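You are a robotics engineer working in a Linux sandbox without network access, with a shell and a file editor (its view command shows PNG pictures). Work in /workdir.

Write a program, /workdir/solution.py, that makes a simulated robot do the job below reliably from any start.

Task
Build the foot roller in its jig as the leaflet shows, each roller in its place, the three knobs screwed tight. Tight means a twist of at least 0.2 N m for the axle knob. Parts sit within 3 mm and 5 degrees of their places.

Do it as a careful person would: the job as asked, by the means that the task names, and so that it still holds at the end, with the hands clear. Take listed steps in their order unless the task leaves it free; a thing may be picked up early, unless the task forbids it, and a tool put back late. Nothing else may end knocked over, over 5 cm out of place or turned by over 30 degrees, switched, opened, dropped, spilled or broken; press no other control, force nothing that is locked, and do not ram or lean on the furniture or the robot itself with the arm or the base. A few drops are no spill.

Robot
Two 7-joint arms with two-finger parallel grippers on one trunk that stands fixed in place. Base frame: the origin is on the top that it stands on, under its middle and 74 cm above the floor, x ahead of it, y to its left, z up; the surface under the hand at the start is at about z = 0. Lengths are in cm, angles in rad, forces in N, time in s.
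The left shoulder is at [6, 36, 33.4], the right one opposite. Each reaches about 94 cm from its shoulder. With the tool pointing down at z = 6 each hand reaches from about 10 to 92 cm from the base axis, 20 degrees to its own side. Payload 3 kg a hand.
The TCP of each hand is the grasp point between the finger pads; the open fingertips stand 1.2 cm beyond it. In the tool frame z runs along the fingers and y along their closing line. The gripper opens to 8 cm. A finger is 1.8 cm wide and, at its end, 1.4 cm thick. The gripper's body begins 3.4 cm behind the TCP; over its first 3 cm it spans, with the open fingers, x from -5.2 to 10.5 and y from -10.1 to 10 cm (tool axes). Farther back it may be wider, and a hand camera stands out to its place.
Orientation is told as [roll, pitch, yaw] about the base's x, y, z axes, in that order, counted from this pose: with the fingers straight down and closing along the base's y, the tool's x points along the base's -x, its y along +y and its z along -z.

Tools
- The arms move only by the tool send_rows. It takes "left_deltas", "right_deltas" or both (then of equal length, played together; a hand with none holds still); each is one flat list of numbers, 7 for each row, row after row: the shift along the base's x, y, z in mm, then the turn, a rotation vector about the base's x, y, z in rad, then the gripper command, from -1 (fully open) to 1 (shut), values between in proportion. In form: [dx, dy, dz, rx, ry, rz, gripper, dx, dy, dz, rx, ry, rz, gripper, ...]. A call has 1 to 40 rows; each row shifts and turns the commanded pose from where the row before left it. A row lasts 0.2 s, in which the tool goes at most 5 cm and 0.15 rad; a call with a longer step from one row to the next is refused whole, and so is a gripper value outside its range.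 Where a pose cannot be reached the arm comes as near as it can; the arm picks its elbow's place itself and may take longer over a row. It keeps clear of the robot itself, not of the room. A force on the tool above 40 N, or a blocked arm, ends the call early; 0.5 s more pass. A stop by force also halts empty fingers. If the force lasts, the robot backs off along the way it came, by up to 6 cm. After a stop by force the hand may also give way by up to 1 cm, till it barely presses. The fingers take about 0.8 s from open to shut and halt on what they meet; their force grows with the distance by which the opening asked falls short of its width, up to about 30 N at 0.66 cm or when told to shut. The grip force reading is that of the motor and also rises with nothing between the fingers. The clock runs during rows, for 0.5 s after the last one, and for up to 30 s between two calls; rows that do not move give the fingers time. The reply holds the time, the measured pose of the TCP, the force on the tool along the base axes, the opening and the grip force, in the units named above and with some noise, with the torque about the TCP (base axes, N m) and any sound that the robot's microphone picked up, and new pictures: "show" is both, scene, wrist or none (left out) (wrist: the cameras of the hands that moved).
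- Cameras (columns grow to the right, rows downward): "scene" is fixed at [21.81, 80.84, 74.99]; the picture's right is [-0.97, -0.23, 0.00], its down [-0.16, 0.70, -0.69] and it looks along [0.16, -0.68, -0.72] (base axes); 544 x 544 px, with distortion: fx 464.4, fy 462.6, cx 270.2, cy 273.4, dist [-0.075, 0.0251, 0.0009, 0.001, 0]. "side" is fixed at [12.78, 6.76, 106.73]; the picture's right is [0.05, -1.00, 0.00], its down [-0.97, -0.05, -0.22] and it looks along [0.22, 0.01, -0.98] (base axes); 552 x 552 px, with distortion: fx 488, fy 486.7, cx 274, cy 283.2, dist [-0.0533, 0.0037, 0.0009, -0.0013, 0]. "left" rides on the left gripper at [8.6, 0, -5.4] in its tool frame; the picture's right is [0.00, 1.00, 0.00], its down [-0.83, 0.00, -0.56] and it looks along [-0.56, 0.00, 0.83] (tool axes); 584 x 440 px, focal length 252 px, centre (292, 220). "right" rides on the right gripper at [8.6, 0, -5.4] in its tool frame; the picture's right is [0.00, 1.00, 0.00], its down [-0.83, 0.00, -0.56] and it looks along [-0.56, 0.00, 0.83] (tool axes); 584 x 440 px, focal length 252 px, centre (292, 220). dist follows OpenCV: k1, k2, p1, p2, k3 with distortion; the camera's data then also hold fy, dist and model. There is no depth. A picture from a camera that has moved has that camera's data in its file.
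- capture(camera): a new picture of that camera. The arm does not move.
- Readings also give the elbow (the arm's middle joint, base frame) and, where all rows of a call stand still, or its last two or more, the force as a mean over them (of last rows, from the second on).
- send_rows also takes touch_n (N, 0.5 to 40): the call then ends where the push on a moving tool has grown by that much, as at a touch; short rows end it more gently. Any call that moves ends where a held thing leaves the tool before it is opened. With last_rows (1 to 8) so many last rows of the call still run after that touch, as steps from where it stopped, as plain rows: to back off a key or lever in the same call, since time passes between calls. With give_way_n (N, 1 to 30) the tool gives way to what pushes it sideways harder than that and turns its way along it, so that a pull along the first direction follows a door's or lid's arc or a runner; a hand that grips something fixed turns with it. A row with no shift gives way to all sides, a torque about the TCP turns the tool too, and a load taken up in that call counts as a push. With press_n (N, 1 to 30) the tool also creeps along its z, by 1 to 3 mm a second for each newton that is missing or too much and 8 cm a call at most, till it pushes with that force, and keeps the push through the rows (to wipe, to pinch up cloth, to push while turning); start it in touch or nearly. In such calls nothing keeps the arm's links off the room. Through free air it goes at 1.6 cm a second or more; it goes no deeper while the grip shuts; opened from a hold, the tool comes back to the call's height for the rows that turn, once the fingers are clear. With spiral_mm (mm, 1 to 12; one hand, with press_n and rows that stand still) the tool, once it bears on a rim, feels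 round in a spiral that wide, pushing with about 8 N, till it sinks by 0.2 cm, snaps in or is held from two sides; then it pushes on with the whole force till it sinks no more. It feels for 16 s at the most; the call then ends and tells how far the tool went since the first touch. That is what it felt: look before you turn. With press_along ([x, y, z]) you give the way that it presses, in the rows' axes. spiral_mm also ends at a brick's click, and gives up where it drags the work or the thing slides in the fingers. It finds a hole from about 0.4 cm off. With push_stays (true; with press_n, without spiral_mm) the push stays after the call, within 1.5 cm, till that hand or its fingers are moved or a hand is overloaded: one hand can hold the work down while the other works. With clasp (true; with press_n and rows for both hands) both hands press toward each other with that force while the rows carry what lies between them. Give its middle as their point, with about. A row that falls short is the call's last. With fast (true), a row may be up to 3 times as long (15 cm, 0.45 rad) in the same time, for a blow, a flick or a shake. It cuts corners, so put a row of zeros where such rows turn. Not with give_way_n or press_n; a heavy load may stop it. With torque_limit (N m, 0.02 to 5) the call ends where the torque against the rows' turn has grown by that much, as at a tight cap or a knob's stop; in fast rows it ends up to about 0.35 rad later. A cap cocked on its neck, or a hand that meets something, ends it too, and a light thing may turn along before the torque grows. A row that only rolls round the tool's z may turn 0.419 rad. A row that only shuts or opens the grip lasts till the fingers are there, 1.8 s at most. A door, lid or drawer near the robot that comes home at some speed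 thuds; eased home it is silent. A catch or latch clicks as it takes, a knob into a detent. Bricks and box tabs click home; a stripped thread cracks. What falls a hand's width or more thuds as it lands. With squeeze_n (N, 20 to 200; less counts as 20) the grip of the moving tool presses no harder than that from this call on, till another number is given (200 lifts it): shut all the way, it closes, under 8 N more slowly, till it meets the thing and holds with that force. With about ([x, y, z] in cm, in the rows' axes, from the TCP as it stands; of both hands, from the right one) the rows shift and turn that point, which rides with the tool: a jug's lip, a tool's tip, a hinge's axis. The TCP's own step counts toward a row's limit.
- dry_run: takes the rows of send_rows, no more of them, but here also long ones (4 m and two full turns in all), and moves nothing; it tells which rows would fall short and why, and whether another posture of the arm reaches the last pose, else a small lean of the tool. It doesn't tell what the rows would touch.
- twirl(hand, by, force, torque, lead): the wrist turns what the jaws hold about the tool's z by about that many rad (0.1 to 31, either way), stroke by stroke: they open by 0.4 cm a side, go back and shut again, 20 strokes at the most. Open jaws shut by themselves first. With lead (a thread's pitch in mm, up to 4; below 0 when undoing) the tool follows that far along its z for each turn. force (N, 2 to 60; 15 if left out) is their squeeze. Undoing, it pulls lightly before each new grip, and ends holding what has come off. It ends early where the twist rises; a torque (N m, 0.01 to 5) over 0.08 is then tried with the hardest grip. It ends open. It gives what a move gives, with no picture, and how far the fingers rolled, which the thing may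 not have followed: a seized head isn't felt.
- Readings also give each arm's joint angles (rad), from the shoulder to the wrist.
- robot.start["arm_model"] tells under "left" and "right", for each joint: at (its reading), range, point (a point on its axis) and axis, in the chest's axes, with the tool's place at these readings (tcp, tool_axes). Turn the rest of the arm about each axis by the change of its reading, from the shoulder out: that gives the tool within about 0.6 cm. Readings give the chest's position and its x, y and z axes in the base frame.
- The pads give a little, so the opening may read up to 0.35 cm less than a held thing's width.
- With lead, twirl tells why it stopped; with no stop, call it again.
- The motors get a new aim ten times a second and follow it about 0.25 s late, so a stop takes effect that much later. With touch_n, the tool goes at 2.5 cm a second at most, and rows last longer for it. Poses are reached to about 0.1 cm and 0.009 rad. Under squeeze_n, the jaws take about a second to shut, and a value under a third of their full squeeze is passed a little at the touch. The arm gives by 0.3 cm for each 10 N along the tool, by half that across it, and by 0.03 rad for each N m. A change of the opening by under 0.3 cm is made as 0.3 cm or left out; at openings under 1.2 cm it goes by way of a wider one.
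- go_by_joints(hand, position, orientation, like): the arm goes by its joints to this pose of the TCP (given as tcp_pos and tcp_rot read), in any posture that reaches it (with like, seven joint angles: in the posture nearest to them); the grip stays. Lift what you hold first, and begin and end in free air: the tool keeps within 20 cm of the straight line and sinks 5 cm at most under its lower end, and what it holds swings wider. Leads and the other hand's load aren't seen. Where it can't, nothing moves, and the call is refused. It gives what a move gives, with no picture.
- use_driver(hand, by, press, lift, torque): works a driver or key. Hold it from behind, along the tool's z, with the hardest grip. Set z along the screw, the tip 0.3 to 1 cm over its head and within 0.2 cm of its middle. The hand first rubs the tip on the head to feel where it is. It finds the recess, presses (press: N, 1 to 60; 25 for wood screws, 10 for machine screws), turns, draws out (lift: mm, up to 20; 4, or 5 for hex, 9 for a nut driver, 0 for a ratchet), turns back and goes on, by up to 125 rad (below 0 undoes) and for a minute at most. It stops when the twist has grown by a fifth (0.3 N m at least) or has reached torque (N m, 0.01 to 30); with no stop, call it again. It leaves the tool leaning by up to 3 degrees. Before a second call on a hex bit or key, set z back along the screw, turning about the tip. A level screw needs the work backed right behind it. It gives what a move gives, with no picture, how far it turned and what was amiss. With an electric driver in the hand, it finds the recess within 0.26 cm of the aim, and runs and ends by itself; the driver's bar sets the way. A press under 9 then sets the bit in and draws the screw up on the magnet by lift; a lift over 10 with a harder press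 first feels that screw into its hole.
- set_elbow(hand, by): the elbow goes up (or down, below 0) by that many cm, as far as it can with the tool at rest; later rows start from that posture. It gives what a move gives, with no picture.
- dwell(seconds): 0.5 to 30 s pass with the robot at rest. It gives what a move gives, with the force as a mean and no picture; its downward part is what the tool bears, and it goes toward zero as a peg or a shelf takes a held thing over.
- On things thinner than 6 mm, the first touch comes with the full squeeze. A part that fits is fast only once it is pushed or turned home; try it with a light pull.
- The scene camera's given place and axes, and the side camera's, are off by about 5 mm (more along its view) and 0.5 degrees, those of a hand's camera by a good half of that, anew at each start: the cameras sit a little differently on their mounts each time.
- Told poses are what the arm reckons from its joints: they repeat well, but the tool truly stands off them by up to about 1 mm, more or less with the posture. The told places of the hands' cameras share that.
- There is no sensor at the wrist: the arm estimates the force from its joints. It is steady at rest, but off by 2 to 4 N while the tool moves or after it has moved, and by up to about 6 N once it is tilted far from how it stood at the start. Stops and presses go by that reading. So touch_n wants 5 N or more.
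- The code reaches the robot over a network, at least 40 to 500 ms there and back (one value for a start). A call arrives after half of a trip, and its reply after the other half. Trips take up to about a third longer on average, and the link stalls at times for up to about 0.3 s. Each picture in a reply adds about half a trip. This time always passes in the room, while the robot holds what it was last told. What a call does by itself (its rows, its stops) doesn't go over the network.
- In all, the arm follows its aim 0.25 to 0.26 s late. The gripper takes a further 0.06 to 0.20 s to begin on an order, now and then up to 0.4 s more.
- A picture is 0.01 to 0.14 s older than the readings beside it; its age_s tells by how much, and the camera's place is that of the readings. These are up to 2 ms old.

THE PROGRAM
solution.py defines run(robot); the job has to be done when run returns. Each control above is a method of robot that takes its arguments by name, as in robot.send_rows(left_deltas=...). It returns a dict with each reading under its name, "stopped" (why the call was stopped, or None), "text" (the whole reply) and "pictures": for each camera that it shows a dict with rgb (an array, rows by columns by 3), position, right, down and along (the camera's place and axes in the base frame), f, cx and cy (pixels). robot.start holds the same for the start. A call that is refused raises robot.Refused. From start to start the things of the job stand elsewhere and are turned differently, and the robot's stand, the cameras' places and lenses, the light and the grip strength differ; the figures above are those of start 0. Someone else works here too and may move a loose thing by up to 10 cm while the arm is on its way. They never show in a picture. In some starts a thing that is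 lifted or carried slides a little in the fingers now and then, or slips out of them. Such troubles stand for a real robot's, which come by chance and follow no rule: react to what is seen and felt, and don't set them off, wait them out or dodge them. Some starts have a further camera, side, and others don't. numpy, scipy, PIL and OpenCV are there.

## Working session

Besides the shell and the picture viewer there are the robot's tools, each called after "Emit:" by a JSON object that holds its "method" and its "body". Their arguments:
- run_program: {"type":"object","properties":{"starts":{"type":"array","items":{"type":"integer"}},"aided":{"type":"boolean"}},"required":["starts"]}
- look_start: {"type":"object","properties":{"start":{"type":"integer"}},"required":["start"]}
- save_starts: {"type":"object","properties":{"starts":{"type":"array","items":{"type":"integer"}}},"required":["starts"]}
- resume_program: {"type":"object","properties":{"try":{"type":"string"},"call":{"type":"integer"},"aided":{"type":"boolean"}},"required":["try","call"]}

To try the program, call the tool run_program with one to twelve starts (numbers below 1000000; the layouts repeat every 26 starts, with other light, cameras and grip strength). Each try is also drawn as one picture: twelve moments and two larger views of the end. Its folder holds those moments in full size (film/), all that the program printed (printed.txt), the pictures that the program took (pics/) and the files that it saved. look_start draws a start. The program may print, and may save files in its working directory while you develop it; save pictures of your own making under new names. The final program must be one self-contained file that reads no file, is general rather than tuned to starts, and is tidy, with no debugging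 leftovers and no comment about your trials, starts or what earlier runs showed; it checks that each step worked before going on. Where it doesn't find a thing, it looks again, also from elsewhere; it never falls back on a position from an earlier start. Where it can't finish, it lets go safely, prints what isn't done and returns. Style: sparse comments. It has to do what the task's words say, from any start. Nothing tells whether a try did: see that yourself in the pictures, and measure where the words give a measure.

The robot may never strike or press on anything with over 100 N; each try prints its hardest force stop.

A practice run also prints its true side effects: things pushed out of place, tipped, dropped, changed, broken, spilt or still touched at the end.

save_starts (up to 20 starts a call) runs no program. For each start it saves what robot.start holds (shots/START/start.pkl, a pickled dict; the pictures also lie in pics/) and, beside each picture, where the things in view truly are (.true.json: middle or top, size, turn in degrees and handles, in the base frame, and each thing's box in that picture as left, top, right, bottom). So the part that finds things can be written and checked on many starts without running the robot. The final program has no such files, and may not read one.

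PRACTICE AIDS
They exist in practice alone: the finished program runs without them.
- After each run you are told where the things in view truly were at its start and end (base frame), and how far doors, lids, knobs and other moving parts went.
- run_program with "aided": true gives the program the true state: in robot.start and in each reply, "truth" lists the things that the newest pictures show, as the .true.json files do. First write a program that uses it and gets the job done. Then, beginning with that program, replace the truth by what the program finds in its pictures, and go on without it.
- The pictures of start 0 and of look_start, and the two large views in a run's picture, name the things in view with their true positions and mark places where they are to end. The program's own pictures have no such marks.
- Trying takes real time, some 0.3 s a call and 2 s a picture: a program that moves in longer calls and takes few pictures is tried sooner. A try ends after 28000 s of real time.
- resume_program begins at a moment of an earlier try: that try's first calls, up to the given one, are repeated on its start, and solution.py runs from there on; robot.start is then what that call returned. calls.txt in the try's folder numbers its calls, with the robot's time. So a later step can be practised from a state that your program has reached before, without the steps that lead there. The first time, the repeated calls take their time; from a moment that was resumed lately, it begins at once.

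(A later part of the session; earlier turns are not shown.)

```bash
cd /workdir && cat src/f_find.py
```

```text
CELL = 0.4
GROUND = np.stack(np.meshgrid(np.arange(-16, 100, CELL), np.arange(-104, 104, CELL), 0.0, indexing="ij"), -1)[:, :, 0]


def box(length, width, height):
    return np.array([[x * length / 2, y * width / 2, z] for z in (0, height) for x in (-1, 1) for y in (-1, 1)])


def rings(*profile, count=24):
    angles = np.arange(count) * 2 * np.pi / count
    return np.vstack([np.c_[r * np.cos(angles), r * np.sin(angles), np.full(count, z)] for r, z in profile])


SOLIDS = {"jig": box(*JIG), "knob": rings((1.32, 0), (1.32, 1.1), (1.08, 1.47), (0.5, 1.62)),
          "leaflet": np.array([[x * LEAFLET[0] / 2, y, z] for x in (-1, 1) for y, z in
                               ((0, 0), (LEAFLET[1] / 2, LEAFLET[2] / 2), LEAFLET[1:], (LEAFLET[1] - 3, 0))]),
          **{kind: box(17.51, 5.17, 1.52) for kind in BOARDS},
          **{kind: rings((1.75, 0), (2.16, 0.35), (2.16, 3.25), (1.75, 3.6)) for kind in ROLLERS}}


def find_edges(view, points, reach, colour=None, by_light=False):
    """Follows the outline of a convex solid and seeks its edge in the picture, up to reach cm aside.

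    Gives, for each spot on the outline: its weights on the points, the outward normal, the edge's pixel,
    and whether an edge was found. Without a colour, the edge is that between the table and anything else.
    """
    corners = view.project(points)
    order = cv2.convexHull(corners.astype(np.float32), returnPoints=False)[:, 0]
    sides = corners[np.roll(order, -1)] - corners[order]
    lengths = np.linalg.norm(sides, axis=1) + 1e-9
    run = np.linspace(0, lengths.sum(), int(np.clip(lengths.sum() / 3, 24, 240)), endpoint=False)
    side = np.searchsorted(np.cumsum(lengths), run, "right")
    part = ((run - (np.cumsum(lengths) - lengths)[side]) / lengths[side])[:, None]
    weights = np.eye(len(points))[order[side]] * (1 - part) + np.eye(len(points))[np.roll(order, -1)[side]] * part
    spots, along = view.project(weights @ points), sides[side] / lengths[side, None]
    normals = along[:, ::-1] * [1, -1]

    span = np.ceil(max(reach / view.pixel_size(points.mean(0)), 2.0)) + 1
    steps = np.arange(-span, span + 0.01, 0.25)
    lines = spots[:, None] + normals[:, None] * steps[:, None]
    image = view.darkness if by_light else view.coolness
    profile = sum(sample(image, lines + k * along[:, None], cv2.INTER_CUBIC) for k in (-1, 0, 1)) / 3
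    own = view.colours[colour] if colour else 1 - view.colours["table"]
    inner, outer = (sample(own, lines[:, 4:-4] + k * normals[:, None]) for k in (-2.5, 3.5))
    slope = profile[:, 8:] - profile[:, :-8]
    rated = np.where((inner > 0.5) & (outer < 0.5), slope, 0)
    peak, rows = rated[:, 1:-1].argmax(1) + 1, np.arange(len(spots))
    before, top, after = (slope[rows, peak + k] for k in (-1, 0, 1))
    offsets = steps[peak + 4] + 0.125 * np.clip((before - after) / np.minimum(before - 2 * top + after, -1e-6), -1, 1)
    edges = spots + normals * offsets[:, None]
    found = (rated[rows, peak] > 3) & (top >= before) & (top >= after)
    return weights, normals, edges, found & view.inside(edges, 4) & (sample(view.open, edges) > 0.5)


def fit_outline(views, model, guess, doubt, reaches, colour=None, by_light=False):
    """Adjusts the values that model turns into a solid until its outline lies on the pictures' edges.

    Doubt is how far each value may stray. Gives the values and the share of the outline that bears them out.
    """
    values, doubt, support = np.array(guess, float), np.array(doubt), 0.0
    for reach in reaches:
        points = model(values)
        seen = [(view, *find_edges(view, points, reach, colour, by_light)) for view in views]
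        if sum(found.sum() for *_, found in seen) < 10:
            return values, 0.0
        pixel = np.mean([view.pixel_size(points.mean(0)) for view in views])

        def misses(trial):
            solid = model(trial)
            return np.concatenate([((view.project(weights[found] @ solid) - edges[found]) * normals[found]).sum(1)
                                   for view, weights, normals, edges, found in seen])

        for scale in np.array([3, 1.5, 1, 1]) * max(0.4, 0.25 * reach / pixel):
            miss = misses(values)
            jac = np.array([(misses(values + step) - miss) * 1e3 for step in np.diag(doubt) / 1e3])
            weighted = jac * 0.2 / (1 + (miss / scale) ** 2)
            values = values - doubt * np.linalg.solve(weighted @ jac.T + np.eye(len(values)),
                                                      weighted @ miss + (values - guess) / doubt)
        support = (np.abs(misses(values)) < max(1.3, 0.25 / pixel)).sum() / sum(len(found) for *_, found in seen)
    return values, support


def fit_thing(views, thing, reaches=(1.0, 0.5), colour=None):
    """A copy of the thing, moved on its level to where the pictures show it, and the support for that."""
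    def placed(values):
        return Thing(thing.kind, [*values[:2], thing.place[2]], values[2], thing.lean)

    doubt = 3.0, 3.0, 1e-6 if thing.kind in ROUND and not thing.lies else 0.3
    values, support = fit_outline(views, lambda v: placed(v).world(SOLIDS[thing.kind]),
                                  [*thing.place[:2], thing.yaw], doubt, reaches, colour)
    return placed(values), support


def fit_mount(views, jig):
    """How a hand's camera really sits and where the jig is, from views of its top face; and the support."""
    face = box(*JIG[:2], JIG[2] - 0.1)[4:]

    def model(values):
        for view in views:
            view.remount(values[:6])
        return Thing("jig", [*values[6:8], 0], values[8]).world(face)

    jig = fit_thing(views[:2], jig, (2.0, 1.0))[0]
    values, support = fit_outline(views, model, [0] * 6 + [*jig.place[:2], jig.yaw],
                                  [0.25, 0.25, 0.4] + [0.005] * 3 + [5, 5, 1], (1.5, 0.8, 0.4, 0.3), by_light=True)
    return values[:6], Thing("jig", [*values[6:8], 0], values[8]), support


def find_hole(view, centre, axes, radius, reach):
    """The middle of a dark round hole in the plane through centre, and how much darker than its rim it is."""
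    step = radius / 12
    ticks = np.arange(-round(reach / step) - 24, round(reach / step) + 25) * step
    grid = centre + np.stack(np.meshgrid(ticks, ticks, 0.0, indexing="ij"), -1)[:, :, 0] @ axes.T
    light = np.log(10 - sample(view.darkness, view.project(grid)))
    disc, inner, outer = (patch(1, 0, 0, 0, rounding=size, size=22) for size in (12, 13, 21))
    rim = outer & ~inner
    rows, columns = np.indices(rim.shape) - 22
    sides = [average(light, rim & half) for half in (rows > 6, rows < -6, columns > 6, columns < -6)]
    darker = (np.min(sides, axis=0) - average(light, disc))[24:-24, 24:-24]
    scores = (np.mean(sides, axis=0) - average(light, disc))[24:-24, 24:-24] + 0.3 * darker
    cell = np.unravel_index(scores.argmax(), scores.shape)
    return grid[24:-24, 24:-24][cell], darker[cell]


def fit_round(view, guess, reaches=(1.0, 0.5)):
    """A roller or a knob in the pose that suits the picture best, and the support for that.

    A hole on top shows a roller to stand upright and a knob to be upside down; a knob's dome has none.
    """
    knob, pixel, options = guess.kind == "knob", view.pixel_size(guess.place), []
    lying = [(yaw, np.pi / 2) for yaw in np.arange(12 if knob else 6) * np.pi / 6]
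    for yaw, lean in [(0.0, 0.0)] + [(0.0, np.pi)] * knob + lying:
        thing, support = fit_thing([view], Thing(guess.kind, guess.place, yaw, lean), reaches)
        points = thing.world(SOLIDS[thing.kind])
        weights, normals, edges, found = find_edges(view, points, 0.4)
        misses = ((view.project(weights @ points) - edges) * normals).sum(1)
        score = (found * np.exp(-(misses / max(0.8, 0.08 / pixel)) ** 2)).mean() - bool(lean) * max(0.01, 2 * pixel - 0.23)
        if lean == np.pi * knob:
            top = thing.place + UP * (thing.outline[3] - 0.1)
            contrast = find_hole(view, top, np.eye(3), 0.3 if knob else BORE_R, 0.35)[1]
            if contrast > 0.8:
                return thing, support
            score += 0.6 * (contrast - 0.45)
        elif knob and lean and (thing.middle - view.place) @ thing.axes[:, 2] > 0.4 * pixel * view.focal[0]:
            score += 0.3 * (find_hole(view, thing.world([0, 0, 0]), thing.axes, 0.3, 0.3)[1] - 0.3)
        options.append((score, thing, support))
    return max(options, key=lambda option: option[0])[1:]


def patch(step, yaw, length, width, centre=(0, 0), rounding=0.0, size=14):
    """A mask of a turned rectangle with round corners; its rows run along x, its columns along y."""
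    ticks = np.arange(-round(size / step), round(size / step) + 1) * step
    points = np.stack(np.meshgrid(ticks, ticks, indexing="ij"), -1) @ turn(UP * yaw)[:2, :2] - centre
    return outside(np.abs(points[..., 0]) - length / 2, np.abs(points[..., 1]) - width / 2) <= rounding


def average(image, mask):
    return cv2.filter2D(image, -1, mask.astype(np.float32) / mask.sum(), borderType=cv2.BORDER_CONSTANT)


def peaks(scores, least, apart):
    """Cells of the local bests, the best first."""
    scores, cells = scores.copy(), []
    while scores.max() > least and len(cells) < 8:
        row, column = np.unravel_index(scores.argmax(), scores.shape)
        cells.append((row, column))
        cv2.circle(scores, (int(column), int(row)), int(apart), -1.0, -1)
    return cells


def ends_there(view, thing):
    """Whether both ends of a board or of the jig are in sight, and where they should be."""
    colour, half = "jig" if thing.kind == "jig" else "wood", OUTLINES[thing.kind][0]
    for end in (-1, 1):
        within, beyond = (thing.world([[end * (half + out), y, 0.8] for y in (-1.8, -0.9, 0, 0.9, 1.8)]) for out in (-1, 1.8))
        if view.shows(beyond).mean() < 0.5 or view.share(colour, within) < 0.35 or view.share(colour, beyond) > 0.65:
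            return False
    return True


def axle_contrast(view, board):
    """How far thin rods stand out from their background where a board's axles would be."""
    rods = board.world([[x, 0, z] for x in (-PITCH, 0, PITCH) for z in np.arange(3.5, 12.6)])
    rods = rods[view.shows(rods, 8)]
    if len(rods) < 6:
        return None
    aside = np.cross(view.place - rods, UP)
    aside /= np.linalg.norm(aside, axis=1, keepdims=True)
    tones = sample(view.tones, view.project(rods[:, None] + aside[:, None] * np.c_[[-1.0, 1.0, -0.25, 0, 0.25]]))
    contrast = np.linalg.norm(tones[:, 2:, None] - tones[:, None, :2], axis=3).min(2).max(1)
    return np.median(contrast)


def find_things(view, with_jig=False):
    """The parts that a picture shows on the table."""
    step, ground = CELL, GROUND + 1.2 * UP
    valid = view.shows(ground) & (view.steepness(ground) > 0.5)
    if valid.sum() < 500:
        return []
    column, row, columns, rows = cv2.boundingRect(valid.astype(np.uint8))
    ground, valid = (grid[row:row + rows, column:column + columns] for grid in (ground, valid))
    pixels = view.project(ground)
    maps = {name: sample(mask, pixels) * valid for name, mask in view.colours.items()}

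    guesses, yaws = [], np.arange(30) * np.pi / 30
    for kind, colour, (length, width, _) in [("side board", "wood", BOARD)] + [("jig", "jig", JIG)] * with_jig:
        scores = []
        for yaw in yaws:
            inner = patch(step, yaw, length, width)
            band = patch(step, yaw, length + 3, width + 3) & ~inner
            scores.append(average(maps[colour] - maps["table"], inner) + average(maps["table"] - maps[colour], band) / 2)
        scores = np.array(scores)
        guesses += [Thing(kind, ground[cell] * [1, 1, 0], yaws[scores[(..., *cell)].argmax()])
                    for cell in peaks(scores.max(0), 0.72, 4.5 / step)]
    for kind in ROUND:
        radius = OUTLINES[kind][2]
        inner = patch(step, 0, 0, 0, rounding=radius, size=4.4)
        band = patch(step, 0, 0, 0, rounding=radius + 1.6, size=4.4) & ~inner
        spill = average(maps[kind], band)
        scores = (average(maps[kind], inner) + (average(maps["table"], band) - spill) / 2) * (spill < 0.36)
        guesses += [Thing(kind, ground[cell] * [1, 1, 0]) for cell in peaks(scores, 0.72, 1.7 * radius / step)]

    things = []
    for guess in guesses:
        if any(thing.covers(guess.place, 1.0) for thing in things):
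            continue
        thing, support = fit_round(view, guess) if guess.kind in ROUND else fit_thing([view], guess)
        if support < 0.5 or np.linalg.norm(thing.place - guess.place) > 2.5:
            continue
        if not (view.shows(thing.world(SOLIDS[thing.kind])).mean() > 0.9 if thing.kind in ROUND
                else ends_there(view, thing)):
            continue
        if thing.kind in BOARDS:
            contrast = axle_contrast(view, thing)
            if contrast is None:
                continue
            thing.kind = "axle board" if contrast > 0.155 else "side board"
        thing.blur = view.blur(thing.place)
        things.append(thing)
    return things


def find_leaflet(views, table):
    """The leaning sheet: its lower edge has table in front and at both ends, and none behind."""
    seen, width, best = table[::2, ::2].astype(np.float32), LEAFLET[0], (0.0, None)
    for yaw in np.radians(np.arange(-170, -9, 2.5)):
        behind, front, left, right = (average(seen, patch(2 * CELL, yaw, *size, centre, size=26)) for size, centre in (
            ((width - 4, 6), (0, 4)), ((width, 2), (0, -1.5)),
            ((3, 4), (-width / 2 - 2, 0.5)), ((3, 4), (width / 2 + 2, 0.5))))
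        scores = (2 * front + left + right) / 4 - 2 * behind
        cell = np.unravel_index(scores.argmax(), scores.shape)
        if scores[cell] > best[0]:
            best = scores[cell], Thing("leaflet", GROUND[::2, ::2][cell], yaw)
    if best[0] < 0.7:
        return None
    return fit_thing(views, best[1], (3.0, 1.5, 0.8))[0]
```

```bash
cd /workdir && cat src/f_scene.py src/g_hand.py
```

```text
WALL_NORMALS = np.array([heading(angle)[:2] for angle in np.radians(np.arange(-100, 100.1, 2.5))])


class Scene(Room):
    """The room as the pictures so far show it. A wall may stand wherever the table has not been seen to go on."""

    def __init__(self):
        super().__init__()
        self.table = np.zeros(GROUND.shape[:2], bool)
        self.walls = np.c_[WALL_NORMALS, np.zeros(len(WALL_NORMALS))]
        self.jig = None

    def widen(self, balls):
        self.walls[:, 2] = np.maximum(self.walls[:, 2], (balls[:, :2] @ WALL_NORMALS.T + balls[:, 3:]).max(0))

    def loose(self, *kinds):
        return [thing for thing in self.things if thing.kind in kinds and not thing.built]

    def screens(self, with_build):
        """Solids that hide what lies behind them."""
        prisms = MAST_FOOT + [row for thing in self.things if thing.built and with_build for row in thing.prisms()]
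        solids = [box(2 * (length + rounding), 2 * (width + rounding), top) @ turn(UP * yaw).T + [x, y, 0]
                  for x, y, yaw, length, width, rounding, top in prisms]
        return solids + ([self.leaflet.world(SOLIDS["leaflet"])] if self.leaflet else [])

    def chart(self, view):
        clean = cv2.morphologyEx(view.colours["table"].astype(np.uint8), cv2.MORPH_OPEN, np.ones((3, 3), np.uint8))
        _, labels, stats, _ = cv2.connectedComponentsWithStats(clean)
        large = (clean > 0) & (stats[labels, cv2.CC_STAT_AREA] > 1500)
        seen = view.shows(GROUND) & (view.steepness(GROUND) > 0.42)
        seen &= sample(large.astype(np.float32), view.project(GROUND)) > 0.9
        self.table |= seen
        points = GROUND[cv2.erode(seen.astype(np.uint8), np.ones((3, 3), np.uint8)) > 0][::5]
        if len(points):
            doubt = 0.018 * np.linalg.norm(points - view.place, axis=1) / view.steepness(points)
            self.widen(np.c_[points, 2.8 - doubt])

    def update(self, view):
        """Takes in what a picture shows. Things are sought only once the leaflet's drawings can be left out."""
        self.chart(view)
        if not self.leaflet:
            return
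        for thing in self.loose(*BOARDS, *ROUND):
            core = thing.world(0.5 * SOLIDS[thing.kind] + UP * OUTLINES[thing.kind][3] / 4)
            if view.shows(core).all() and view.steepness(thing.place) > 0.5 and view.share("table", core) > 0.7:
                self.things.remove(thing)
        for thing in find_things(view, self.jig is None):
            if thing.kind == "jig":
                thing.built, self.jig = True, thing
            elif any(other.covers(thing.place, 0.5) for other in self.things
                     if other.built or (other.kind in BOARDS and thing.kind in ROUND)):
                continue
            olds = [old for old in self.loose(*BOARDS, *ROUND)
                    if old.covers(thing.place, 1.0) or thing.covers(old.place, 1.0) or old.kind == thing.kind in BOARDS]
            same = [old for old in olds if np.linalg.norm(old.place - thing.place) < 1.5 and old.blur < 0.7 * thing.blur]
            self.things = [old for old in self.things if old not in olds] + (same[:1] or [thing])


# How each part is taken: the TCP's height over its foot, the opening, and the widths that mean it is held.
Grip = namedtuple("Grip", "height opening least most")
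GRIPS = {"axle board": Grip(12.4, 3.5, 0.55, 1.3), "side board": Grip(1.45, 6.5, 4.8, 5.45),
         "knob": Grip(1.5, 4.5, 2.15, 3.0), **{kind: Grip(2.7, 5.9, 3.8, 4.7) for kind in ROLLERS}}

# The tilts at which the hand still clears the table when it sets a part down.
TILT_RANGE = {"knob": (-0.64, 0.95), **dict.fromkeys(ROLLERS, (-0.66, 1.0))}


class Hold(namedtuple("Hold", "thing place axes")):
    """A part in the fingers, with its foot's place and its axes in the tool's frame."""

    @classmethod
    def of(cls, thing, place, axes):
        """The hold that a tool at this pose gets; the fingers draw the part into their middle."""
        own = axes.T @ thing.axes
        return cls(thing, (thing.middle - place) @ axes * [1, 0, 1] - own[:, 2] * OUTLINES[thing.kind][3] / 2, own)

    def solid(self):
        return self.place + SOLIDS[self.thing.kind] @ self.axes.T

    def balls(self):
        hull = self.thing.balls()
        return np.c_[self.place + hull[:, :3] @ self.axes.T, hull[:, 3]]

    def tool_pose(self, place, yaw):
        """Where the tool has to be for the part to stand upright at a place."""
        axes = turn(UP * yaw) @ self.axes.T
        return place - axes @ self.place, axes

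    def release(self):
        """The tool's tilt that sets the part down most nearly upright: its cost, the tilt, and the part's lean then."""
        x, y, z = self.axes[:, 2]
        upright = np.arctan2(x, -z)
        if not self.thing.lean:
            return 0.0, upright, 0.0
        if abs(y) > 0.7:
            return 1.5, 0.0, np.pi / 2
        options = []
        for quarters in (0, 1, -1, 2):
            rank = abs(quarters) if self.thing.kind == "knob" else quarters % 2
            ideal = wrap(upright + quarters * np.pi / 2)
            tilt = np.clip(ideal, *TILT_RANGE[self.thing.kind])
            options.append((rank + (40 if rank else 1.5) * (ideal - tilt) ** 2, tilt, rank * np.pi / 2))
        return min(options)


def fit_hold(view, place, axes, hold):
    """How a board sits in the fingers, by its outline."""
    def moved(values):
        swing = turn(values[3:])
        return Hold(hold.thing, swing @ hold.place + values[:3], swing @ hold.axes)

    def model(values):
        return place + moved(values).solid() @ axes.T

    doubt = [0.1, 0.02, 0.5, 0.01, 0.01, 0.1] if hold.thing.kind == "axle board" else [0.5, 0.02, 0.3, 0.003, 0.05, 0.003]
    values, support = fit_outline([view], model, np.zeros(6), doubt, (1.2, 0.6, 0.3), "board")
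    return moved(values) if support > 0.3 else hold


class Hand:
    """One arm: its readings, the pose last asked of it, and its moves."""

    def __init__(self, robot, name, room):
        self.robot, self.name = robot, name
        self.arm = Arm(robot.start, name)
        self.planner = Planner(self.arm, room)
        self.other = self.hold = self.way = self.jig = None
        self.mount = np.zeros(6)
        self.opening = self.width = 8.0
        self.read(robot.start)
        self.aim = self.place, self.axes

    def pair(self, other):
        self.other = other
        self.planner.other_foot = np.vstack([other.arm.hull[other.arm.link == 0], [[*other.arm.shoulder, 6.8]]])

    def read(self, reply):
        self.place = np.array(reply[self.name + "_tcp_pos"])
        self.axes = Rotation.from_euler("xyz", reply[self.name + "_tcp_rot"]).as_matrix() @ DOWN_POSE
        self.q = np.array(reply[self.name + "_joint angles"])
        self.gap = reply[self.name + "_finger_gap"]
        self.moment = np.array(reply[self.name + "_moment"])
        return reply

    def check_hold(self, stopped):
        if not self.hold:
            return
        moved = "left the tool" in (stopped or "")
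        if moved:
            self.rows(count=5)
        if self.gap < 0.4:
            lost, self.hold = self.hold, None
            raise Slipped(lost.thing.kind, self.place + self.axes @ lost.place)
        if moved or abs(self.gap - self.width) > 0.35:
            self.width = self.gap
            raise Trouble(f"the {self.hold.thing.kind} part has shifted in the fingers")

    def held_place(self):
        return self.place + self.axes @ self.hold.place

    def tool_balls(self, loaded=True):
        load = [self.hold.balls()] if self.hold and loaded else []
        return np.vstack([HAND_BALLS, finger_balls(max(self.gap, self.opening)), *load])

    def hull(self, q=None, loaded=True):
        centres, radii, _ = self.arm.balls(self.q if q is None else q, self.tool_balls(loaded))
        return np.c_[centres.reshape(-1, 3), np.tile(radii, len(centres))]

    def order(self):
        return 1 - self.opening / 4

    def rows(self, shift=np.zeros(3), twist=np.zeros(3), count=1, **options):
        row = [*(10 * shift / count), *(twist / count), self.order()]
        return self.read(self.robot.send_rows(**{self.name + "_deltas": [float(v) for v in row] * count}, **options))

    def line(self, place, axes=None, step=3.0, **options):
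        """Goes straight to a pose; False if something stopped it on the way."""
        start, axes = self.aim[0], self.aim[1] if axes is None else axes
        shift, twist = place - start, turn_between(self.aim[1], axes)
        count = int(np.clip(np.ceil(max(np.linalg.norm(shift) / step, np.linalg.norm(twist) / 0.1)), 1, 40))
        stopped = self.rows(shift, twist, count, **options)["stopped"]
        miss = np.linalg.norm(self.place - place)
        if stopped:
            part = np.clip((self.place - start) @ shift / max(shift @ shift, 1e-6), 0, 1)
            self.aim = start + part * shift, turn(part * twist) @ self.aim[1]
        elif miss > 0.2 or np.linalg.norm(turn_between(self.axes, axes)) > 0.03:
            self.aim = self.place, self.axes
        else:
            self.aim = np.array(place), axes
        self.check_hold(stopped)
        return not stopped and miss < 0.6

    def shift(self, by, twist=np.zeros(3), **options):
        return self.line(self.aim[0] + by, turn(twist) @ self.aim[1], **options)

    def touch_down(self, height, step):
        """Lowers the held part's foot to a height, or until it rests on something; gives the height it came to."""
        for force in (6, 9):
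            if self.shift(UP * (height - self.held_place()[2]), step=step, touch_n=force):
                break
        return self.held_place()[2]

    def twirl(self):
        reply = self.read(self.robot.twirl(hand=self.name, by=14, force=15, torque=0.35, lead=1.0))
        self.aim, self.opening = (self.place, self.axes), self.gap
        return reply

    def grip(self, opening):
        self.opening = opening
        self.rows()
        self.width = self.gap

    def let_go(self):
        hold, self.hold = self.hold, None
        self.grip(GRIPS[hold.thing.kind].opening)

    def enter(self, way):
        """Goes to where a straight way in begins, and makes sure that the robot would go in and out again."""
        self.travel(way.postures[-1], way.postures)
        self.way = way
        rows = [float(v) for sign in (1, -1) for v in [*(sign * (way.place - way.hover)), 0, 0, 0, self.order()] * 10]
        if "would fall short" in self.robot.dry_run(**{self.name + "_deltas": rows})["text"]:
            raise Trouble(f"the {self.name} hand would come too near the robot")

    def leave(self):
        """Goes back out of the straight way that it is on."""
        if self.way:
            _, axes, hover, postures, _ = self.way
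            left = (self.aim[0] - hover) @ axes[:, 2]
            if left > 0.1:
                self.shift(-left * axes[:, 2])
            self.way = None
            if np.linalg.norm(self.place - hover) > 2.0 and not (self.line(hover, axes) or self.hop(postures[-1])):
                raise Trouble(f"the {self.name} hand can't back out")

    def hop(self, q):
        """Goes by the joints to a posture; False if the robot won't."""
        (place,), (axes,) = self.arm.forward(q)
        angles = Rotation.from_matrix(axes @ DOWN_POSE).as_euler("xyz")
        try:
            reply = self.read(self.robot.go_by_joints(hand=self.name, position=place.tolist(),
                                                      orientation=angles.tolist(), like=q.tolist()))
        except self.robot.Refused:
            return False
        arrived = not reply["stopped"] and np.linalg.norm(self.place - place) < 0.6
        self.aim = (place, axes) if arrived else (self.place, self.axes)
        self.check_hold(reply["stopped"])
        if not arrived:
            raise Trouble(f"the {self.name} arm was stopped on its way")
        return True

    def follow(self, goal):
        """Makes a straight joint move; what the robot won't do by its joints is done in short lines."""
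        for _ in range(16):
            if self.hop(goal):
                return
            (place,), (axes,) = self.arm.forward(goal)
            left = np.linalg.norm(place - self.place) / 9 + np.linalg.norm(turn_between(self.axes, axes))
            if left > 2 and self.hop((self.q + goal) / 2):
                continue
            (place,), (axes,) = self.arm.forward(self.q + (goal - self.q) / max(1.0, left))
            if not self.line(place, axes):
                break
            if left <= 1:
                return
        raise Trouble(f"the {self.name} arm can't go on")

    def stages(self, a, b):
        """Splits a joint move until each piece stays near its straight line."""
        way = self.arm.forward(np.linspace(a, b, 9))[0]
        bulge = np.linalg.norm(way - np.linspace(way[0], way[-1], 9), axis=1).max()
        if bulge < 9 and way[:, 2].min() > min(way[0, 2], way[-1, 2]) - 2.5 and np.abs(b - a).max() < 3.0:
            return [b]
        return self.stages(a, (a + b) / 2) + self.stages((a + b) / 2, b)

    def travel(self, goal, then=(), polite=False):
        """Goes to a posture through free air. The other arm makes room, also for the postures in then."""
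        self.leave()
        path = None if polite else self.planner.path(self.q, goal, self.tool_balls(), alone=True)
        if path:
            swept = [self.planner.sweep(a, b)[::3] for a, b in zip(path, path[1:])]
            self.other.avoid(self.hull(np.vstack([*swept, goal, *then])))
        self.planner.other = self.other.hull()
        path = self.planner.path(self.q, goal, self.tool_balls())
        if not path or self.planner.other_gap(np.vstack([goal, *then]), self.tool_balls()) < 0.5:
            raise Trouble(f"the {self.name} arm finds no clear way")
        for a, b in zip(path, path[1:]):
            for q in self.stages(a, b):
                self.follow(q)

    def avoid(self, balls):
        """Moves this arm out of the way of the given balls, if it is in it."""
        def gaps(q):
            centres, radii, link = self.arm.balls(q, self.tool_balls())
            lower = ball_gaps(centres[:, link == 1], radii[link == 1], balls)
            return np.minimum(ball_gaps(centres[:, link > 1], radii[link > 1], balls), 3 * lower)

        balls = balls[np.unique(np.round(balls / 2.5), axis=0, return_index=True)[1]]
        now = gaps(self.q)[0]
        if now > 7.5:
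            return
        self.planner.other = self.other.hull()
        nodes, slack = self.planner.free_nodes(self.tool_balls(), self.q[6])
        room = gaps(nodes)
        merit = (np.minimum(room, 9) + 0.2 * np.minimum(room, 20) + 0.5 * np.minimum(slack, 7)
                 - np.linalg.norm((nodes - self.q) * JOINT_WEIGHT, axis=1))
        for k in np.argsort(-merit)[:4]:
            if room[k] > now + 0.7 and self.planner.path(self.q, nodes[k], self.tool_balls()):
                return self.travel(nodes[k], polite=True)
```

```bash
cd /workdir && head -c 29000 src/h_job.py
```

```text
TILTS = (0.25, -0.3, 0.45, -0.45, -0.6, 0.65, 0.9, 1.05)
JIG_VIEWS = ((0, 20), (1, 31), (1, 16), (2, 31), (2, 20), (3, 15))
CELLS = GROUND[::10, ::10].reshape(-1, 3)
TIP_Z, SHOULDER_Z = JIG[2] + AXLE_TOP, JIG[2] + AXLE_SHOULDER

# A step puts a part of this kind over that axle (-1, 0 or 1), with its foot at that height.
Step = namedtuple("Step", "kind axle height")
STEPS = [Step("axle board", 0, JIG[2]),
         *(Step(kind, axle, JIG[2] + BOARD[2] + layer * ROLLER_H)
           for layer, kinds in enumerate(LAYERS) for axle, kind in zip((-1, 0, 1), kinds)),
         Step("side board", 0, SHOULDER_Z),
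         *(Step("knob", axle, SHOULDER_Z + BOARD[2]) for axle in (-1, 0, 1))]
RELEASE_Z = TIP_Z - 5.45

# How far off its place each part may come down and still go in.
PLAY = {"axle board": 0.12, "side board": 0.08, "knob": 0.055, **dict.fromkeys(ROLLERS, 0.11)}
OFFSETS = np.stack(np.meshgrid(*[np.linspace(-0.7, 0.7, 71)] * 2, 0.0, indexing="ij"), -1)[:, :, 0]


def slot(jig, step):
    return Thing(step.kind, jig.world([step.axle * PITCH, 0, step.height]), jig.yaw)


def tilt_cost(tilt):
    return 4 + 4 * abs(tilt) if tilt else 0.0


class Job:
    def __init__(self, robot):
        self.robot = robot
        self.scene = Scene()
        self.hands = [Hand(robot, name, self.scene) for name in HANDS]
        for hand, other in (self.hands, self.hands[::-1]):
            hand.pair(other)
        self.scene.widen(self.robot_balls() + [0, 0, 0, 2])
        self.left_to_do = list(STEPS)
        self.setbacks = []
        self.roomy = []
        self.unchecked = None

    def robot_balls(self, loaded=True):
        return np.vstack([MAST_BALLS, *(hand.hull(loaded=loaded) for hand in self.hands)])

    def look(self, hand, at_work=False):
        """A picture from a hand. At work, the held part and the build are not masked."""
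        view = View(self.robot.capture(camera=hand.name)["pictures"][hand.name], hand.mount)
        view.cover(self.robot_balls(not at_work), self.scene.screens(not at_work))
        return view

    # Finding things

    def vantages(self, interest):
        """Postures to look from, each with its hand and the cells that it takes in; the most telling first."""
        options = []
        for hand in self.hands:
            nodes, slack = hand.planner.free_nodes(hand.tool_balls(), alone=True)
            places, axes = hand.arm.forward(nodes)
            easy = (slack > 2) & (np.abs(nodes[:, 2]) < 0.1) & (places[:, 1] * np.sign(hand.arm.shoulder[1]) > -3)
            nodes, places, axes = nodes[easy], places[easy], axes[easy]
            rays = CELLS - (places + axes @ CAMERA_PLACE)[:, None]
            right, down, along = (rays @ (axes @ CAMERA_AXES)).transpose(2, 0, 1)
            reach = np.linalg.norm(rays, axis=2)
            seen = (np.abs(right) < along) & (down > -0.75 * along) & (down < 0.25 * along) & (-rays[..., 2] > 0.62 * reach)
            worth = (seen * np.minimum(1, (55 / reach) ** 2)) @ interest / (1 + 0.15 * np.abs(nodes - hand.q).max(1))
            options += [(worth[k], hand, nodes[k], seen[k]) for k in np.argsort(-worth)[:3]]
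        return [option[1:] for option in sorted(options, key=lambda option: -option[0])]

    def look_round(self, near=None, count=14):
        """Yields new views of the table, each taken in by the scene; first of all round a given place."""
        interest = np.exp(-np.hypot((CELLS[:, 0] - 28) / 42, CELLS[:, 1] / 75) ** 6) + 0.02
        if near is not None:
            interest += 30 * np.exp(-(np.linalg.norm(CELLS[:, :2] - near[:2], axis=1) / 14) ** 2)
        for _ in range(count):
            unseen = np.where(self.scene.table[::10, ::10].ravel(), 0.3, 1.0)
            for hand, posture, cells in self.vantages(interest * unseen * (self.scene.wall_distance(CELLS) > -12)):
                try:
                    hand.travel(posture)
                except Trouble:
                    continue
                view = self.look(hand)
                self.scene.update(view)
                interest[cells] *= np.where(view.shows(CELLS[cells]), 0.15, 0.6)
                yield view
                break

    def missing(self):
        kinds = [step.kind for step in self.left_to_do]
        return {kind for kind in kinds if kinds.count(kind) > len(self.scene.loose(kind))}

    def survey(self):
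        views = [View(picture) for picture in self.robot.start["pictures"].values()]
        for view in views:
            view.cover(self.robot_balls())
            self.scene.chart(view)
        for hand in self.hands:
            hand.shift(UP * max(0.0, 37 - hand.place[2]))
        views = []
        for view in self.look_round():
            views.append(view)
            if len(views) > 1 and not self.scene.leaflet:
                self.scene.leaflet = find_leaflet(views, self.scene.table)
                for earlier in views if self.scene.leaflet else ():
                    earlier.cover(solids=self.scene.screens(False))
                    self.scene.update(earlier)
            if len(views) > 3 and self.scene.jig and not self.missing():
                break
        if not self.scene.jig:
            raise Trouble("the jig is not to be seen")
        self.scene.leaflet = fit_thing(views, self.scene.leaflet, (1.5, 0.8))[0]
        for hand in self.hands:
            self.calibrate(hand)
        if not any(hand.jig for hand in self.hands):
            self.scene.things.remove(self.scene.jig)
            self.scene.jig = None
            raise Trouble("the jig is not where it seemed to be")

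    def view_from(self, hand, place, yaw):
        """A picture with the fingers straight down at a place, or as little above it as can be; else None."""
        for extra in (0, 5, 10):
            q, good = hand.arm.inverse([place + UP * extra] * 3, tool_axes(yaw), np.array(SWIVELS[:3]))
            for posture in q[good & (hand.planner.slack(q, hand.tool_balls(), alone=True) > 0)][:1]:
                try:
                    hand.travel(posture)
                except Trouble:
                    continue
                return self.look(hand, at_work=True)
        return None

    def calibrate(self, hand):
        """Learns how the hand's camera sits, and where this arm has the jig."""
        for rise in (0, 4):
            jig = self.scene.jig
            views = [self.view_from(hand, jig.place + UP * (height + rise), jig.yaw + quarter * np.pi / 2)
                     for quarter, height in JIG_VIEWS]
            views = [view for view in views if view]
            if len(views) < 3:
                continue
            mount, jig, support = fit_mount(views, self.scene.jig)
            if support > 0.4:
                hand.mount, hand.jig = mount, jig
                self.scene.jig.place, self.scene.jig.yaw = jig.place, jig.yaw
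                for view in views[1::2]:
                    self.scene.update(view)
                return

    # Taking parts

    def grasp(self, hand, thing, tilt=0.0):
        """The best way for a hand to come at a part, or None."""
        grip = GRIPS[thing.kind]
        count = {"side board": 2, "axle board": 8}.get(thing.kind, 24)
        turns = np.arange(count) * 2 * np.pi / count
        turns = turns[np.abs(wrap(turns, np.pi / 2)) < 0.3] if thing.lies else turns
        choices = ((0, -2.5, 2.5, -4.5, 4.5), (0, 0.65)) if thing.kind == "side board" else (0, 0)
        turns, shifts, rises = (grid.ravel() for grid in np.meshgrid(turns, *choices))
        axes = np.array([tool_axes(thing.yaw + angle, tilt) for angle in turns])
        places = thing.place + np.outer(shifts, heading(thing.yaw))
        places[:, 2] = np.maximum(grip.height + rises, hand_depth(tilt) + 0.25)
        places += UP * 0.6 * bool(tilt) if thing.kind == "axle board" else -0.5 * axes[:, :, 2] * [1, 1, 0]
        holds = [Hold.of(thing, *pose) for pose in zip(places, axes)]
        costs = tilt_cost(tilt) + np.abs(np.sin(turns)) * (thing.kind in BOARDS) + np.abs(shifts) + 5 * rises
        costs += [30 * hold.release()[0] for hold in holds] + 40 * np.abs(wrap(turns, np.pi / 2)) * thing.lies
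        for by, way in self.setbacks:
            if by is hand and thing.covers(way.place, 1.5):
                costs += 1 + 5 * (np.linalg.norm(axes - way.axes, axis=(1, 2)) < 0.7)
        balls = np.vstack([HAND_BALLS, finger_balls(grip.opening)])
        if tilt and thing.kind != "axle board":
            balls = np.vstack([balls, holds[0].balls() - [0, 0, 0, 0.6]])
        return hand.planner.approach(places, axes, balls, hand.q, [thing], costs)

    def choose(self, things, tilts=TILTS):
        """The hand, the part and the way of the easiest grasp, or None."""
        options = []
        for tilt in (0.0, *tilts):
            if any(way.cost < tilt_cost(tilt) + 1 for *_, way in options):
                break
            ways = [(hand, thing, self.grasp(hand, thing, tilt)) for thing in things for hand in self.hands if hand.jig]
            options += [option for option in ways if option[2]]
        return min(options, key=lambda option: option[2].cost, default=None)

    def locate(self, hand, thing):
        """Where exactly a part is, seen from just over it; None if it is not there."""
        view = self.look(hand)
        found, support = fit_round(view, thing, (0.8, 0.4)) if thing.kind in ROUND else fit_thing([view], thing, (0.8, 0.4))
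        if found.kind in ROLLERS and not found.lean:
            bore, contrast = find_hole(view, found.place + UP * (ROLLER_H - 0.1), np.eye(3), BORE_R, 0.5)
            if contrast > 0.4:
                found.place[:2], support = bore[:2], max(support, contrast / 2)
        found.blur = view.blur(found.place)
        return found if support > 0.4 else None

    def take(self, hand, thing, way):
        """Comes at a part, looks at it twice, grips and lifts it. False if it isn't where it was seen."""
        grip, planned = GRIPS[thing.kind], thing
        hand.leave()
        hand.grip(grip.opening)
        self.setbacks.append((hand, way))
        hand.enter(way)
        self.scene.update(self.look(hand))
        thing = next((new for new in self.scene.loose(thing.kind) if new.is_near(planned, 0.6, 0.06)), None)
        if not thing or hand.planner.slack(way.postures, hand.tool_balls(), True, [thing], alone=True).min() < -0.3:
            self.setbacks.pop()
            return False

        hand.line(way.place - 4.8 * way.axes[:, 2])
        found = self.locate(hand, planned)
        if not found or not found.is_near(planned, 1.0, 0.1):
            self.scene.things.remove(thing)
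            self.scene.things += [found] if found and found.kind in ROUND else []
            hand.leave()
            self.scene.update(self.look(hand))
            return False
        swing = turn(UP * wrap(found.yaw - planned.yaw, np.pi) * (found.lies or found.kind in BOARDS))
        place, axes = found.place + swing @ (way.place - planned.place), swing @ way.axes
        hand.line(place - 4.0 * axes[:, 2], axes)
        if not any(hand.line(place, step=1.0, touch_n=force) or np.linalg.norm(hand.place - place) < 0.3 for force in (8, 10)):
            raise Trouble(f"the fingers met something on their way to the {thing.kind} part")
        hand.grip(0.0)
        endwise = found.lies and abs(found.axes[:, 2] @ hand.axes[:, 1]) > 0.7
        if not (abs(hand.gap - OUTLINES[found.kind][3]) < 0.35 if endwise else grip.least < hand.gap < grip.most):
            gap = hand.gap
            hand.grip(grip.opening)
            raise Trouble(f"the fingers closed to {gap} cm on the {thing.kind} part")
        if found.kind != "axle board":
            found.yaw += wrap(yaw_of(hand.axes) - found.yaw, np.pi / 2 if found.lies else 2 * np.pi)
        hand.hold = Hold.of(found, hand.place, hand.axes)
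        self.scene.things.remove(thing)
        self.setbacks.pop()
        hand.shift(UP * 1.0)
        hand.leave()
        return True

    def free_spots(self, hand, reach):
        """Places with bare table that far round them, well within the hand's reach; the best first."""
        bare = cv2.distanceTransform(self.scene.table.astype(np.uint8), cv2.DIST_L2, 5) * CELL
        spots, bare = GROUND[::5, ::5].reshape(-1, 3), bare[::5, ::5].ravel()
        along, across, _ = np.abs((spots - self.scene.jig.place) @ self.scene.jig.axes).T
        from_build = outside(along - BOARD[0] / 2, across - BOARD[1] / 2)
        from_arms = [np.linalg.norm((spots - each.arm.shoulder)[:, :2], axis=1) for each in (hand, hand.other)]
        room = np.minimum(self.scene.distance(spots), bare + 2) - reach
        merit = (np.minimum(room, 7) + 0.3 * np.minimum(self.scene.wall_distance(spots), 25)
                 + 0.3 * np.minimum(spots[:, 0], 24) - 0.3 * np.abs(from_arms[0] - 48) - 0.05 * from_build)
        good = (room > 1.5) & (from_build > reach + 8) & (from_arms[1] > reach + 20) & (self.scene.wall_distance(spots) > 15)
        chosen = []
        for spot in spots[good][np.argsort(-merit[good])]:
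            if all(np.linalg.norm(spot - other) > 5 for other in chosen):
                chosen.append(spot)
                yield spot
            if len(chosen) == 25:
                return

    def set_aside(self, hand):
        """Puts the held part on a free spot, as nearly upright as the hand can, to be taken from straight above."""
        hold, kind, options = hand.hold, hand.hold.thing.kind, []
        _, tilt, lean = hold.release()
        axes = np.array([tool_axes(yaw, tilt) for yaw in np.arange(12) * np.pi / 6])
        lowest, clear = -(hold.solid() @ axes[0, 2]).min(), hand_depth(tilt) + 0.15
        offsets = UP * (max(lowest, clear) + 1.0) - axes @ hold.solid().mean(0) * [1, 1, 0]
        for spot in self.free_spots(hand, OUTLINES[kind][0] + OUTLINES[kind][2]):
            way = hand.planner.approach(spot + offsets, axes, hand.tool_balls(), hand.q)
            if way:
                along, _, up = (way.axes @ hold.axes).T
                thing = Thing(kind, spot, np.arctan2(up[0], -up[1]) if lean else np.arctan2(along[1], along[0]), lean)
                again = self.choose([thing], TILTS if lean else ())
                options += [(way.cost + again[2].cost, way, thing)] if again else []
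                if options and (options[-1][0] < 1.5 or len(options) == (3 if lean else 12)):
                    break
        if not options:
            raise Trouble(f"there is no free spot for the {kind} part")
        _, way, thing = min(options, key=lambda option: option[0])
        hand.enter(way)
        hand.line(way.place - 2.0 * way.axes[:, 2])
        hand.line(way.place, step=1.0, touch_n=6)
        hand.touch_down(hand.held_place()[2] + max(lowest - 0.6, clear) - hand.place[2], 0.3)
        thing.blur = 1.0
        hand.let_go()
        self.scene.things.append(thing)
        hand.leave()

    def fetch(self, kind):
        """Gives the hand that then holds a part of that kind from straight above."""
        search = None
        for _ in range(24):
            choice = self.choose(self.scene.loose(kind))
            if not choice:
                search = search or self.look_round()
                if not next(search, None):
                    break
            elif self.take(*choice):
                hand = choice[0]
                if hand.axes[2, 2] < -0.99 and not hand.hold.thing.lean:
                    return hand
                self.set_aside(hand)
        raise Trouble(f"no {kind} part is in reach")

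    def make_room(self):
        """Moves away the parts that could not be reached once the build stands beside them."""
        scene = self.scene
        for _ in range(4):
            near = [thing for thing in scene.loose("side board", *ROUND)
                    if scene.jig.covers(thing.place, 14) and not any(thing.is_near(old, 0.7, 0.1) for old in self.roomy)]
            things = scene.things
            scene.things = [scene.jig, *scene.loose("side board", *ROUND), *(slot(scene.jig, step) for step in STEPS)]
            self.roomy += [thing for thing in near if self.choose([thing])]
            scene.things = things
            choice = self.choose([thing for thing in near if thing not in self.roomy])
            if not choice:
                return
            if self.take(*choice):
                self.set_aside(choice[0])

    # Building

    def hold_over(self, hand, goal, height):
        """Brings the held part upright over its place, with its foot at that height."""
        yaw = goal.yaw + np.pi * ((hand.axes @ hand.hold.axes)[:, 0] @ goal.axes[:, 0] < 0)
        hand.line(*hand.hold.tool_pose(goal.place * [1, 1, 0] + UP * height, yaw))

    def lower(self, hand, goal, height, depth, tries):
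        """Lowers the held part toward a height until its foot is below depth. False if it keeps landing on a rim.

        Each touch rules out the places round it, and the next is made where the way in most likely is.
        """
        spread = np.linalg.norm(OFFSETS @ hand.axes * [1, 1.4, 0], axis=2)
        belief = np.exp(-(spread / 0.11) ** 2 / 2) + 0.03 * np.exp(-(spread / 0.3) ** 2 / 2)
        step = 0.5 if goal.kind in ROLLERS else 0.2
        for _ in range(tries):
            level = hand.touch_down(height, step)
            if level < depth:
                return True
            away = np.linalg.norm(OFFSETS - (hand.held_place() - goal.place) * [1, 1, 0], axis=2)
            play = PLAY[goal.kind]
            if goal.kind in ROLLERS and level > (TIP_Z + SHOULDER_Z) / 2:
                play = 0.26
            elif goal.kind in ROLLERS:
                belief[away > 0.36] *= 0.05
            belief[away < play] *= 0.1
            best = OFFSETS.reshape(-1, 3)[cv2.GaussianBlur(belief, (0, 0), 30 * play).argmax()]
            hand.shift(UP * 0.35)
            hand.shift((goal.place + best - hand.aim[0] - hand.aim[1] @ hand.hold.place) * [1, 1, 0])
        return False

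    def seat_board(self, hand, goal):
        for _ in range(2):
            hand.hold = fit_hold(self.look(hand, at_work=True), hand.place, hand.axes, hand.hold)
            self.hold_over(hand, goal, (FENCE_TOP if goal.kind == "axle board" else TIP_Z) + 0.7)
            if self.lower(hand, goal, goal.place[2] - 0.5, goal.place[2] + 0.4, 6):
                return hand.let_go()
            hand.shift(UP * (hand.way.hover[2] - hand.place[2]))
        raise Trouble(f"the {goal.kind} does not go into its place")

    def thread_roller(self, hand, goal):
        self.hold_over(hand, goal, TIP_Z + 1.0)
        if not self.lower(hand, goal, RELEASE_Z, RELEASE_Z + 0.5, 9):
            raise Trouble(f"the {goal.kind} roller does not go onto its axle")
        hand.let_go()

    def screw_knob(self, hand, goal):
        """Feels the top of the stud from off its middle, sets the knob in below that, and screws it down."""
        aside = 0.35 * hand.axes[:, 1]
        self.hold_over(hand, Thing("knob", goal.place + aside, goal.yaw), TIP_Z + 1.0)
        top = hand.touch_down(TIP_Z - 0.7, 0.2)
        hand.shift(UP * 0.35)
        hand.shift(-aside)
        if abs(top - TIP_Z - 0.25) > 0.6 or not self.lower(hand, goal, top - 0.8, top - 0.16, 16):
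            raise Trouble("the knob does not go onto its stud")
        hand.hold = None
        for _ in range(5):
            text = hand.twirl()["text"]
            if "rose to the torque" in text:
                return
            if hand.gap < GRIPS["knob"].least:
                raise Slipped("knob", hand.place)
            hand.line(goal.place + UP * max(hand.place[2] - goal.place[2], 1.6), hand.way.axes)
        raise Trouble("the knob does not come tight")

    def presence(self, hand, goal):
        """Looks across the row at a part's place; gives the share of its top that is seen there, or None."""
        length, width, rounding, height = OUTLINES[goal.kind]
        beyond = -0.1 if goal.kind == "knob" else 0.65 * width + 0.45 * rounding
        yaws = goal.yaw + np.array([-0.5, 0.5]) * np.pi
        for yaw in sorted(yaws, key=lambda yaw: abs(hand.q[6] - hand.arm.sense * wrap(yaw - yaw_of(hand.axes)) + 0.8)):
            toward = tool_axes(yaw)[:, 0]
            view = self.view_from(hand, goal.place * [1, 1, 0] + 4 * toward + UP * 26, yaw)
            if view:
                spots = [goal.world([x * (length + rounding), 0, height - 0.15]) - (beyond + y) * toward
                         for x in (-0.55, -0.45, 0.45, 0.55) for y in (-0.15, 0, 0.15)]
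                share = view.share(goal.kind if goal.kind in ROLLERS else "wood", np.array(spots))
                return 1 - share if goal.kind == "knob" else share
        return None

    def fit(self, step):
        hand = self.fetch(step.kind)
        goal = slot(hand.jig, step)
        built = [thing for thing in self.scene.things if thing.built]
        height = {"knob": TIP_Z - 0.3, **dict.fromkeys(ROLLERS, RELEASE_Z)}.get(step.kind, step.height)
        poses = [hand.hold.tool_pose(goal.place * [1, 1, 0] + UP * height, goal.yaw + swing) for swing in (0, np.pi)]
        way = hand.planner.approach(*map(np.array, zip(*poses)), hand.tool_balls(), hand.q, built)
        if not way:
            raise Trouble(f"the {hand.name} hand can't reach the jig")
        hand.enter(way)
        action = self.seat_board if step.kind in BOARDS else self.thread_roller if step.kind in ROLLERS else self.screw_knob
        try:
            action(hand, goal)
            sure = True
        except Slipped:
            # A roller that slips on its axle still gets to its place.
            if step.kind not in ROLLERS:
                raise
            hand.grip(GRIPS[step.kind].opening)
            sure = False
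        goal.built = True
        self.scene.things.append(goal)
        self.unchecked = hand, goal, sure

    def check(self):
        hand, goal, sure = self.unchecked
        hand.leave()
        share = self.presence(hand, goal)
        self.unchecked = None
        if share is None and sure or share is not None and share > (0.25 if sure else 0.6):
            return self.left_to_do.pop(0)
        self.scene.things.remove(goal)
        raise Slipped(goal.kind, goal.place)

    def advance(self):
        if not self.unchecked:
            self.fit(self.left_to_do[0])
        self.check()

    def recover(self, trouble=None):
        for hand in self.hands:
            if not hand.hold and hand.opening < 1:
                hand.grip(4.5)
            hand.leave()
            if hand.hold:
                self.set_aside(hand)
        if isinstance(trouble, Slipped):
            for _ in self.look_round(trouble.place, 6):
                if trouble.kind not in self.missing():
                    break

    def attempt(self, action):
        """Tries an action until it works: ten times at most, and five times for the same trouble."""
        troubles = []
        while True:
            try:
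                if troubles:
                    self.recover(troubles[-1])
                return action()
            except (Trouble, self.robot.Refused) as trouble:
                troubles.append(trouble)
                if len(troubles) == 10 or sum(str(old) == str(trouble) for old in troubles) == 5:
                    raise Trouble(str(trouble)) from trouble
                print(f"Trying again: {trouble}.")

    def work(self):
        self.attempt(self.survey)
        while self.left_to_do:
            self.attempt(self.make_room)
            self.attempt(self.advance)

    def stop(self):
        """Puts down what is still held: on a free spot, or else right under the hand."""
        with suppress(Trouble, self.robot.Refused):
            self.recover()
        for hand in self.hands:
            with suppress(Trouble, self.robot.Refused):
                if hand.hold:
                    hand.touch_down(0.0, 0.5)
                    hand.let_go()
                    hand.shift(UP * 8)


def run(robot):
    job = Job(robot)
    try:
        job.work()
        print("The foot roller is built and its three knobs are tight.")
    except Trouble as trouble:
        job.stop()
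        print(f"Stopped: {trouble}. Not fitted:", ", ".join(step.kind for step in job.left_to_do))
```

```bash
cd /workdir && tail -c +29001 src/h_job.py
```

```text
(no output)
```

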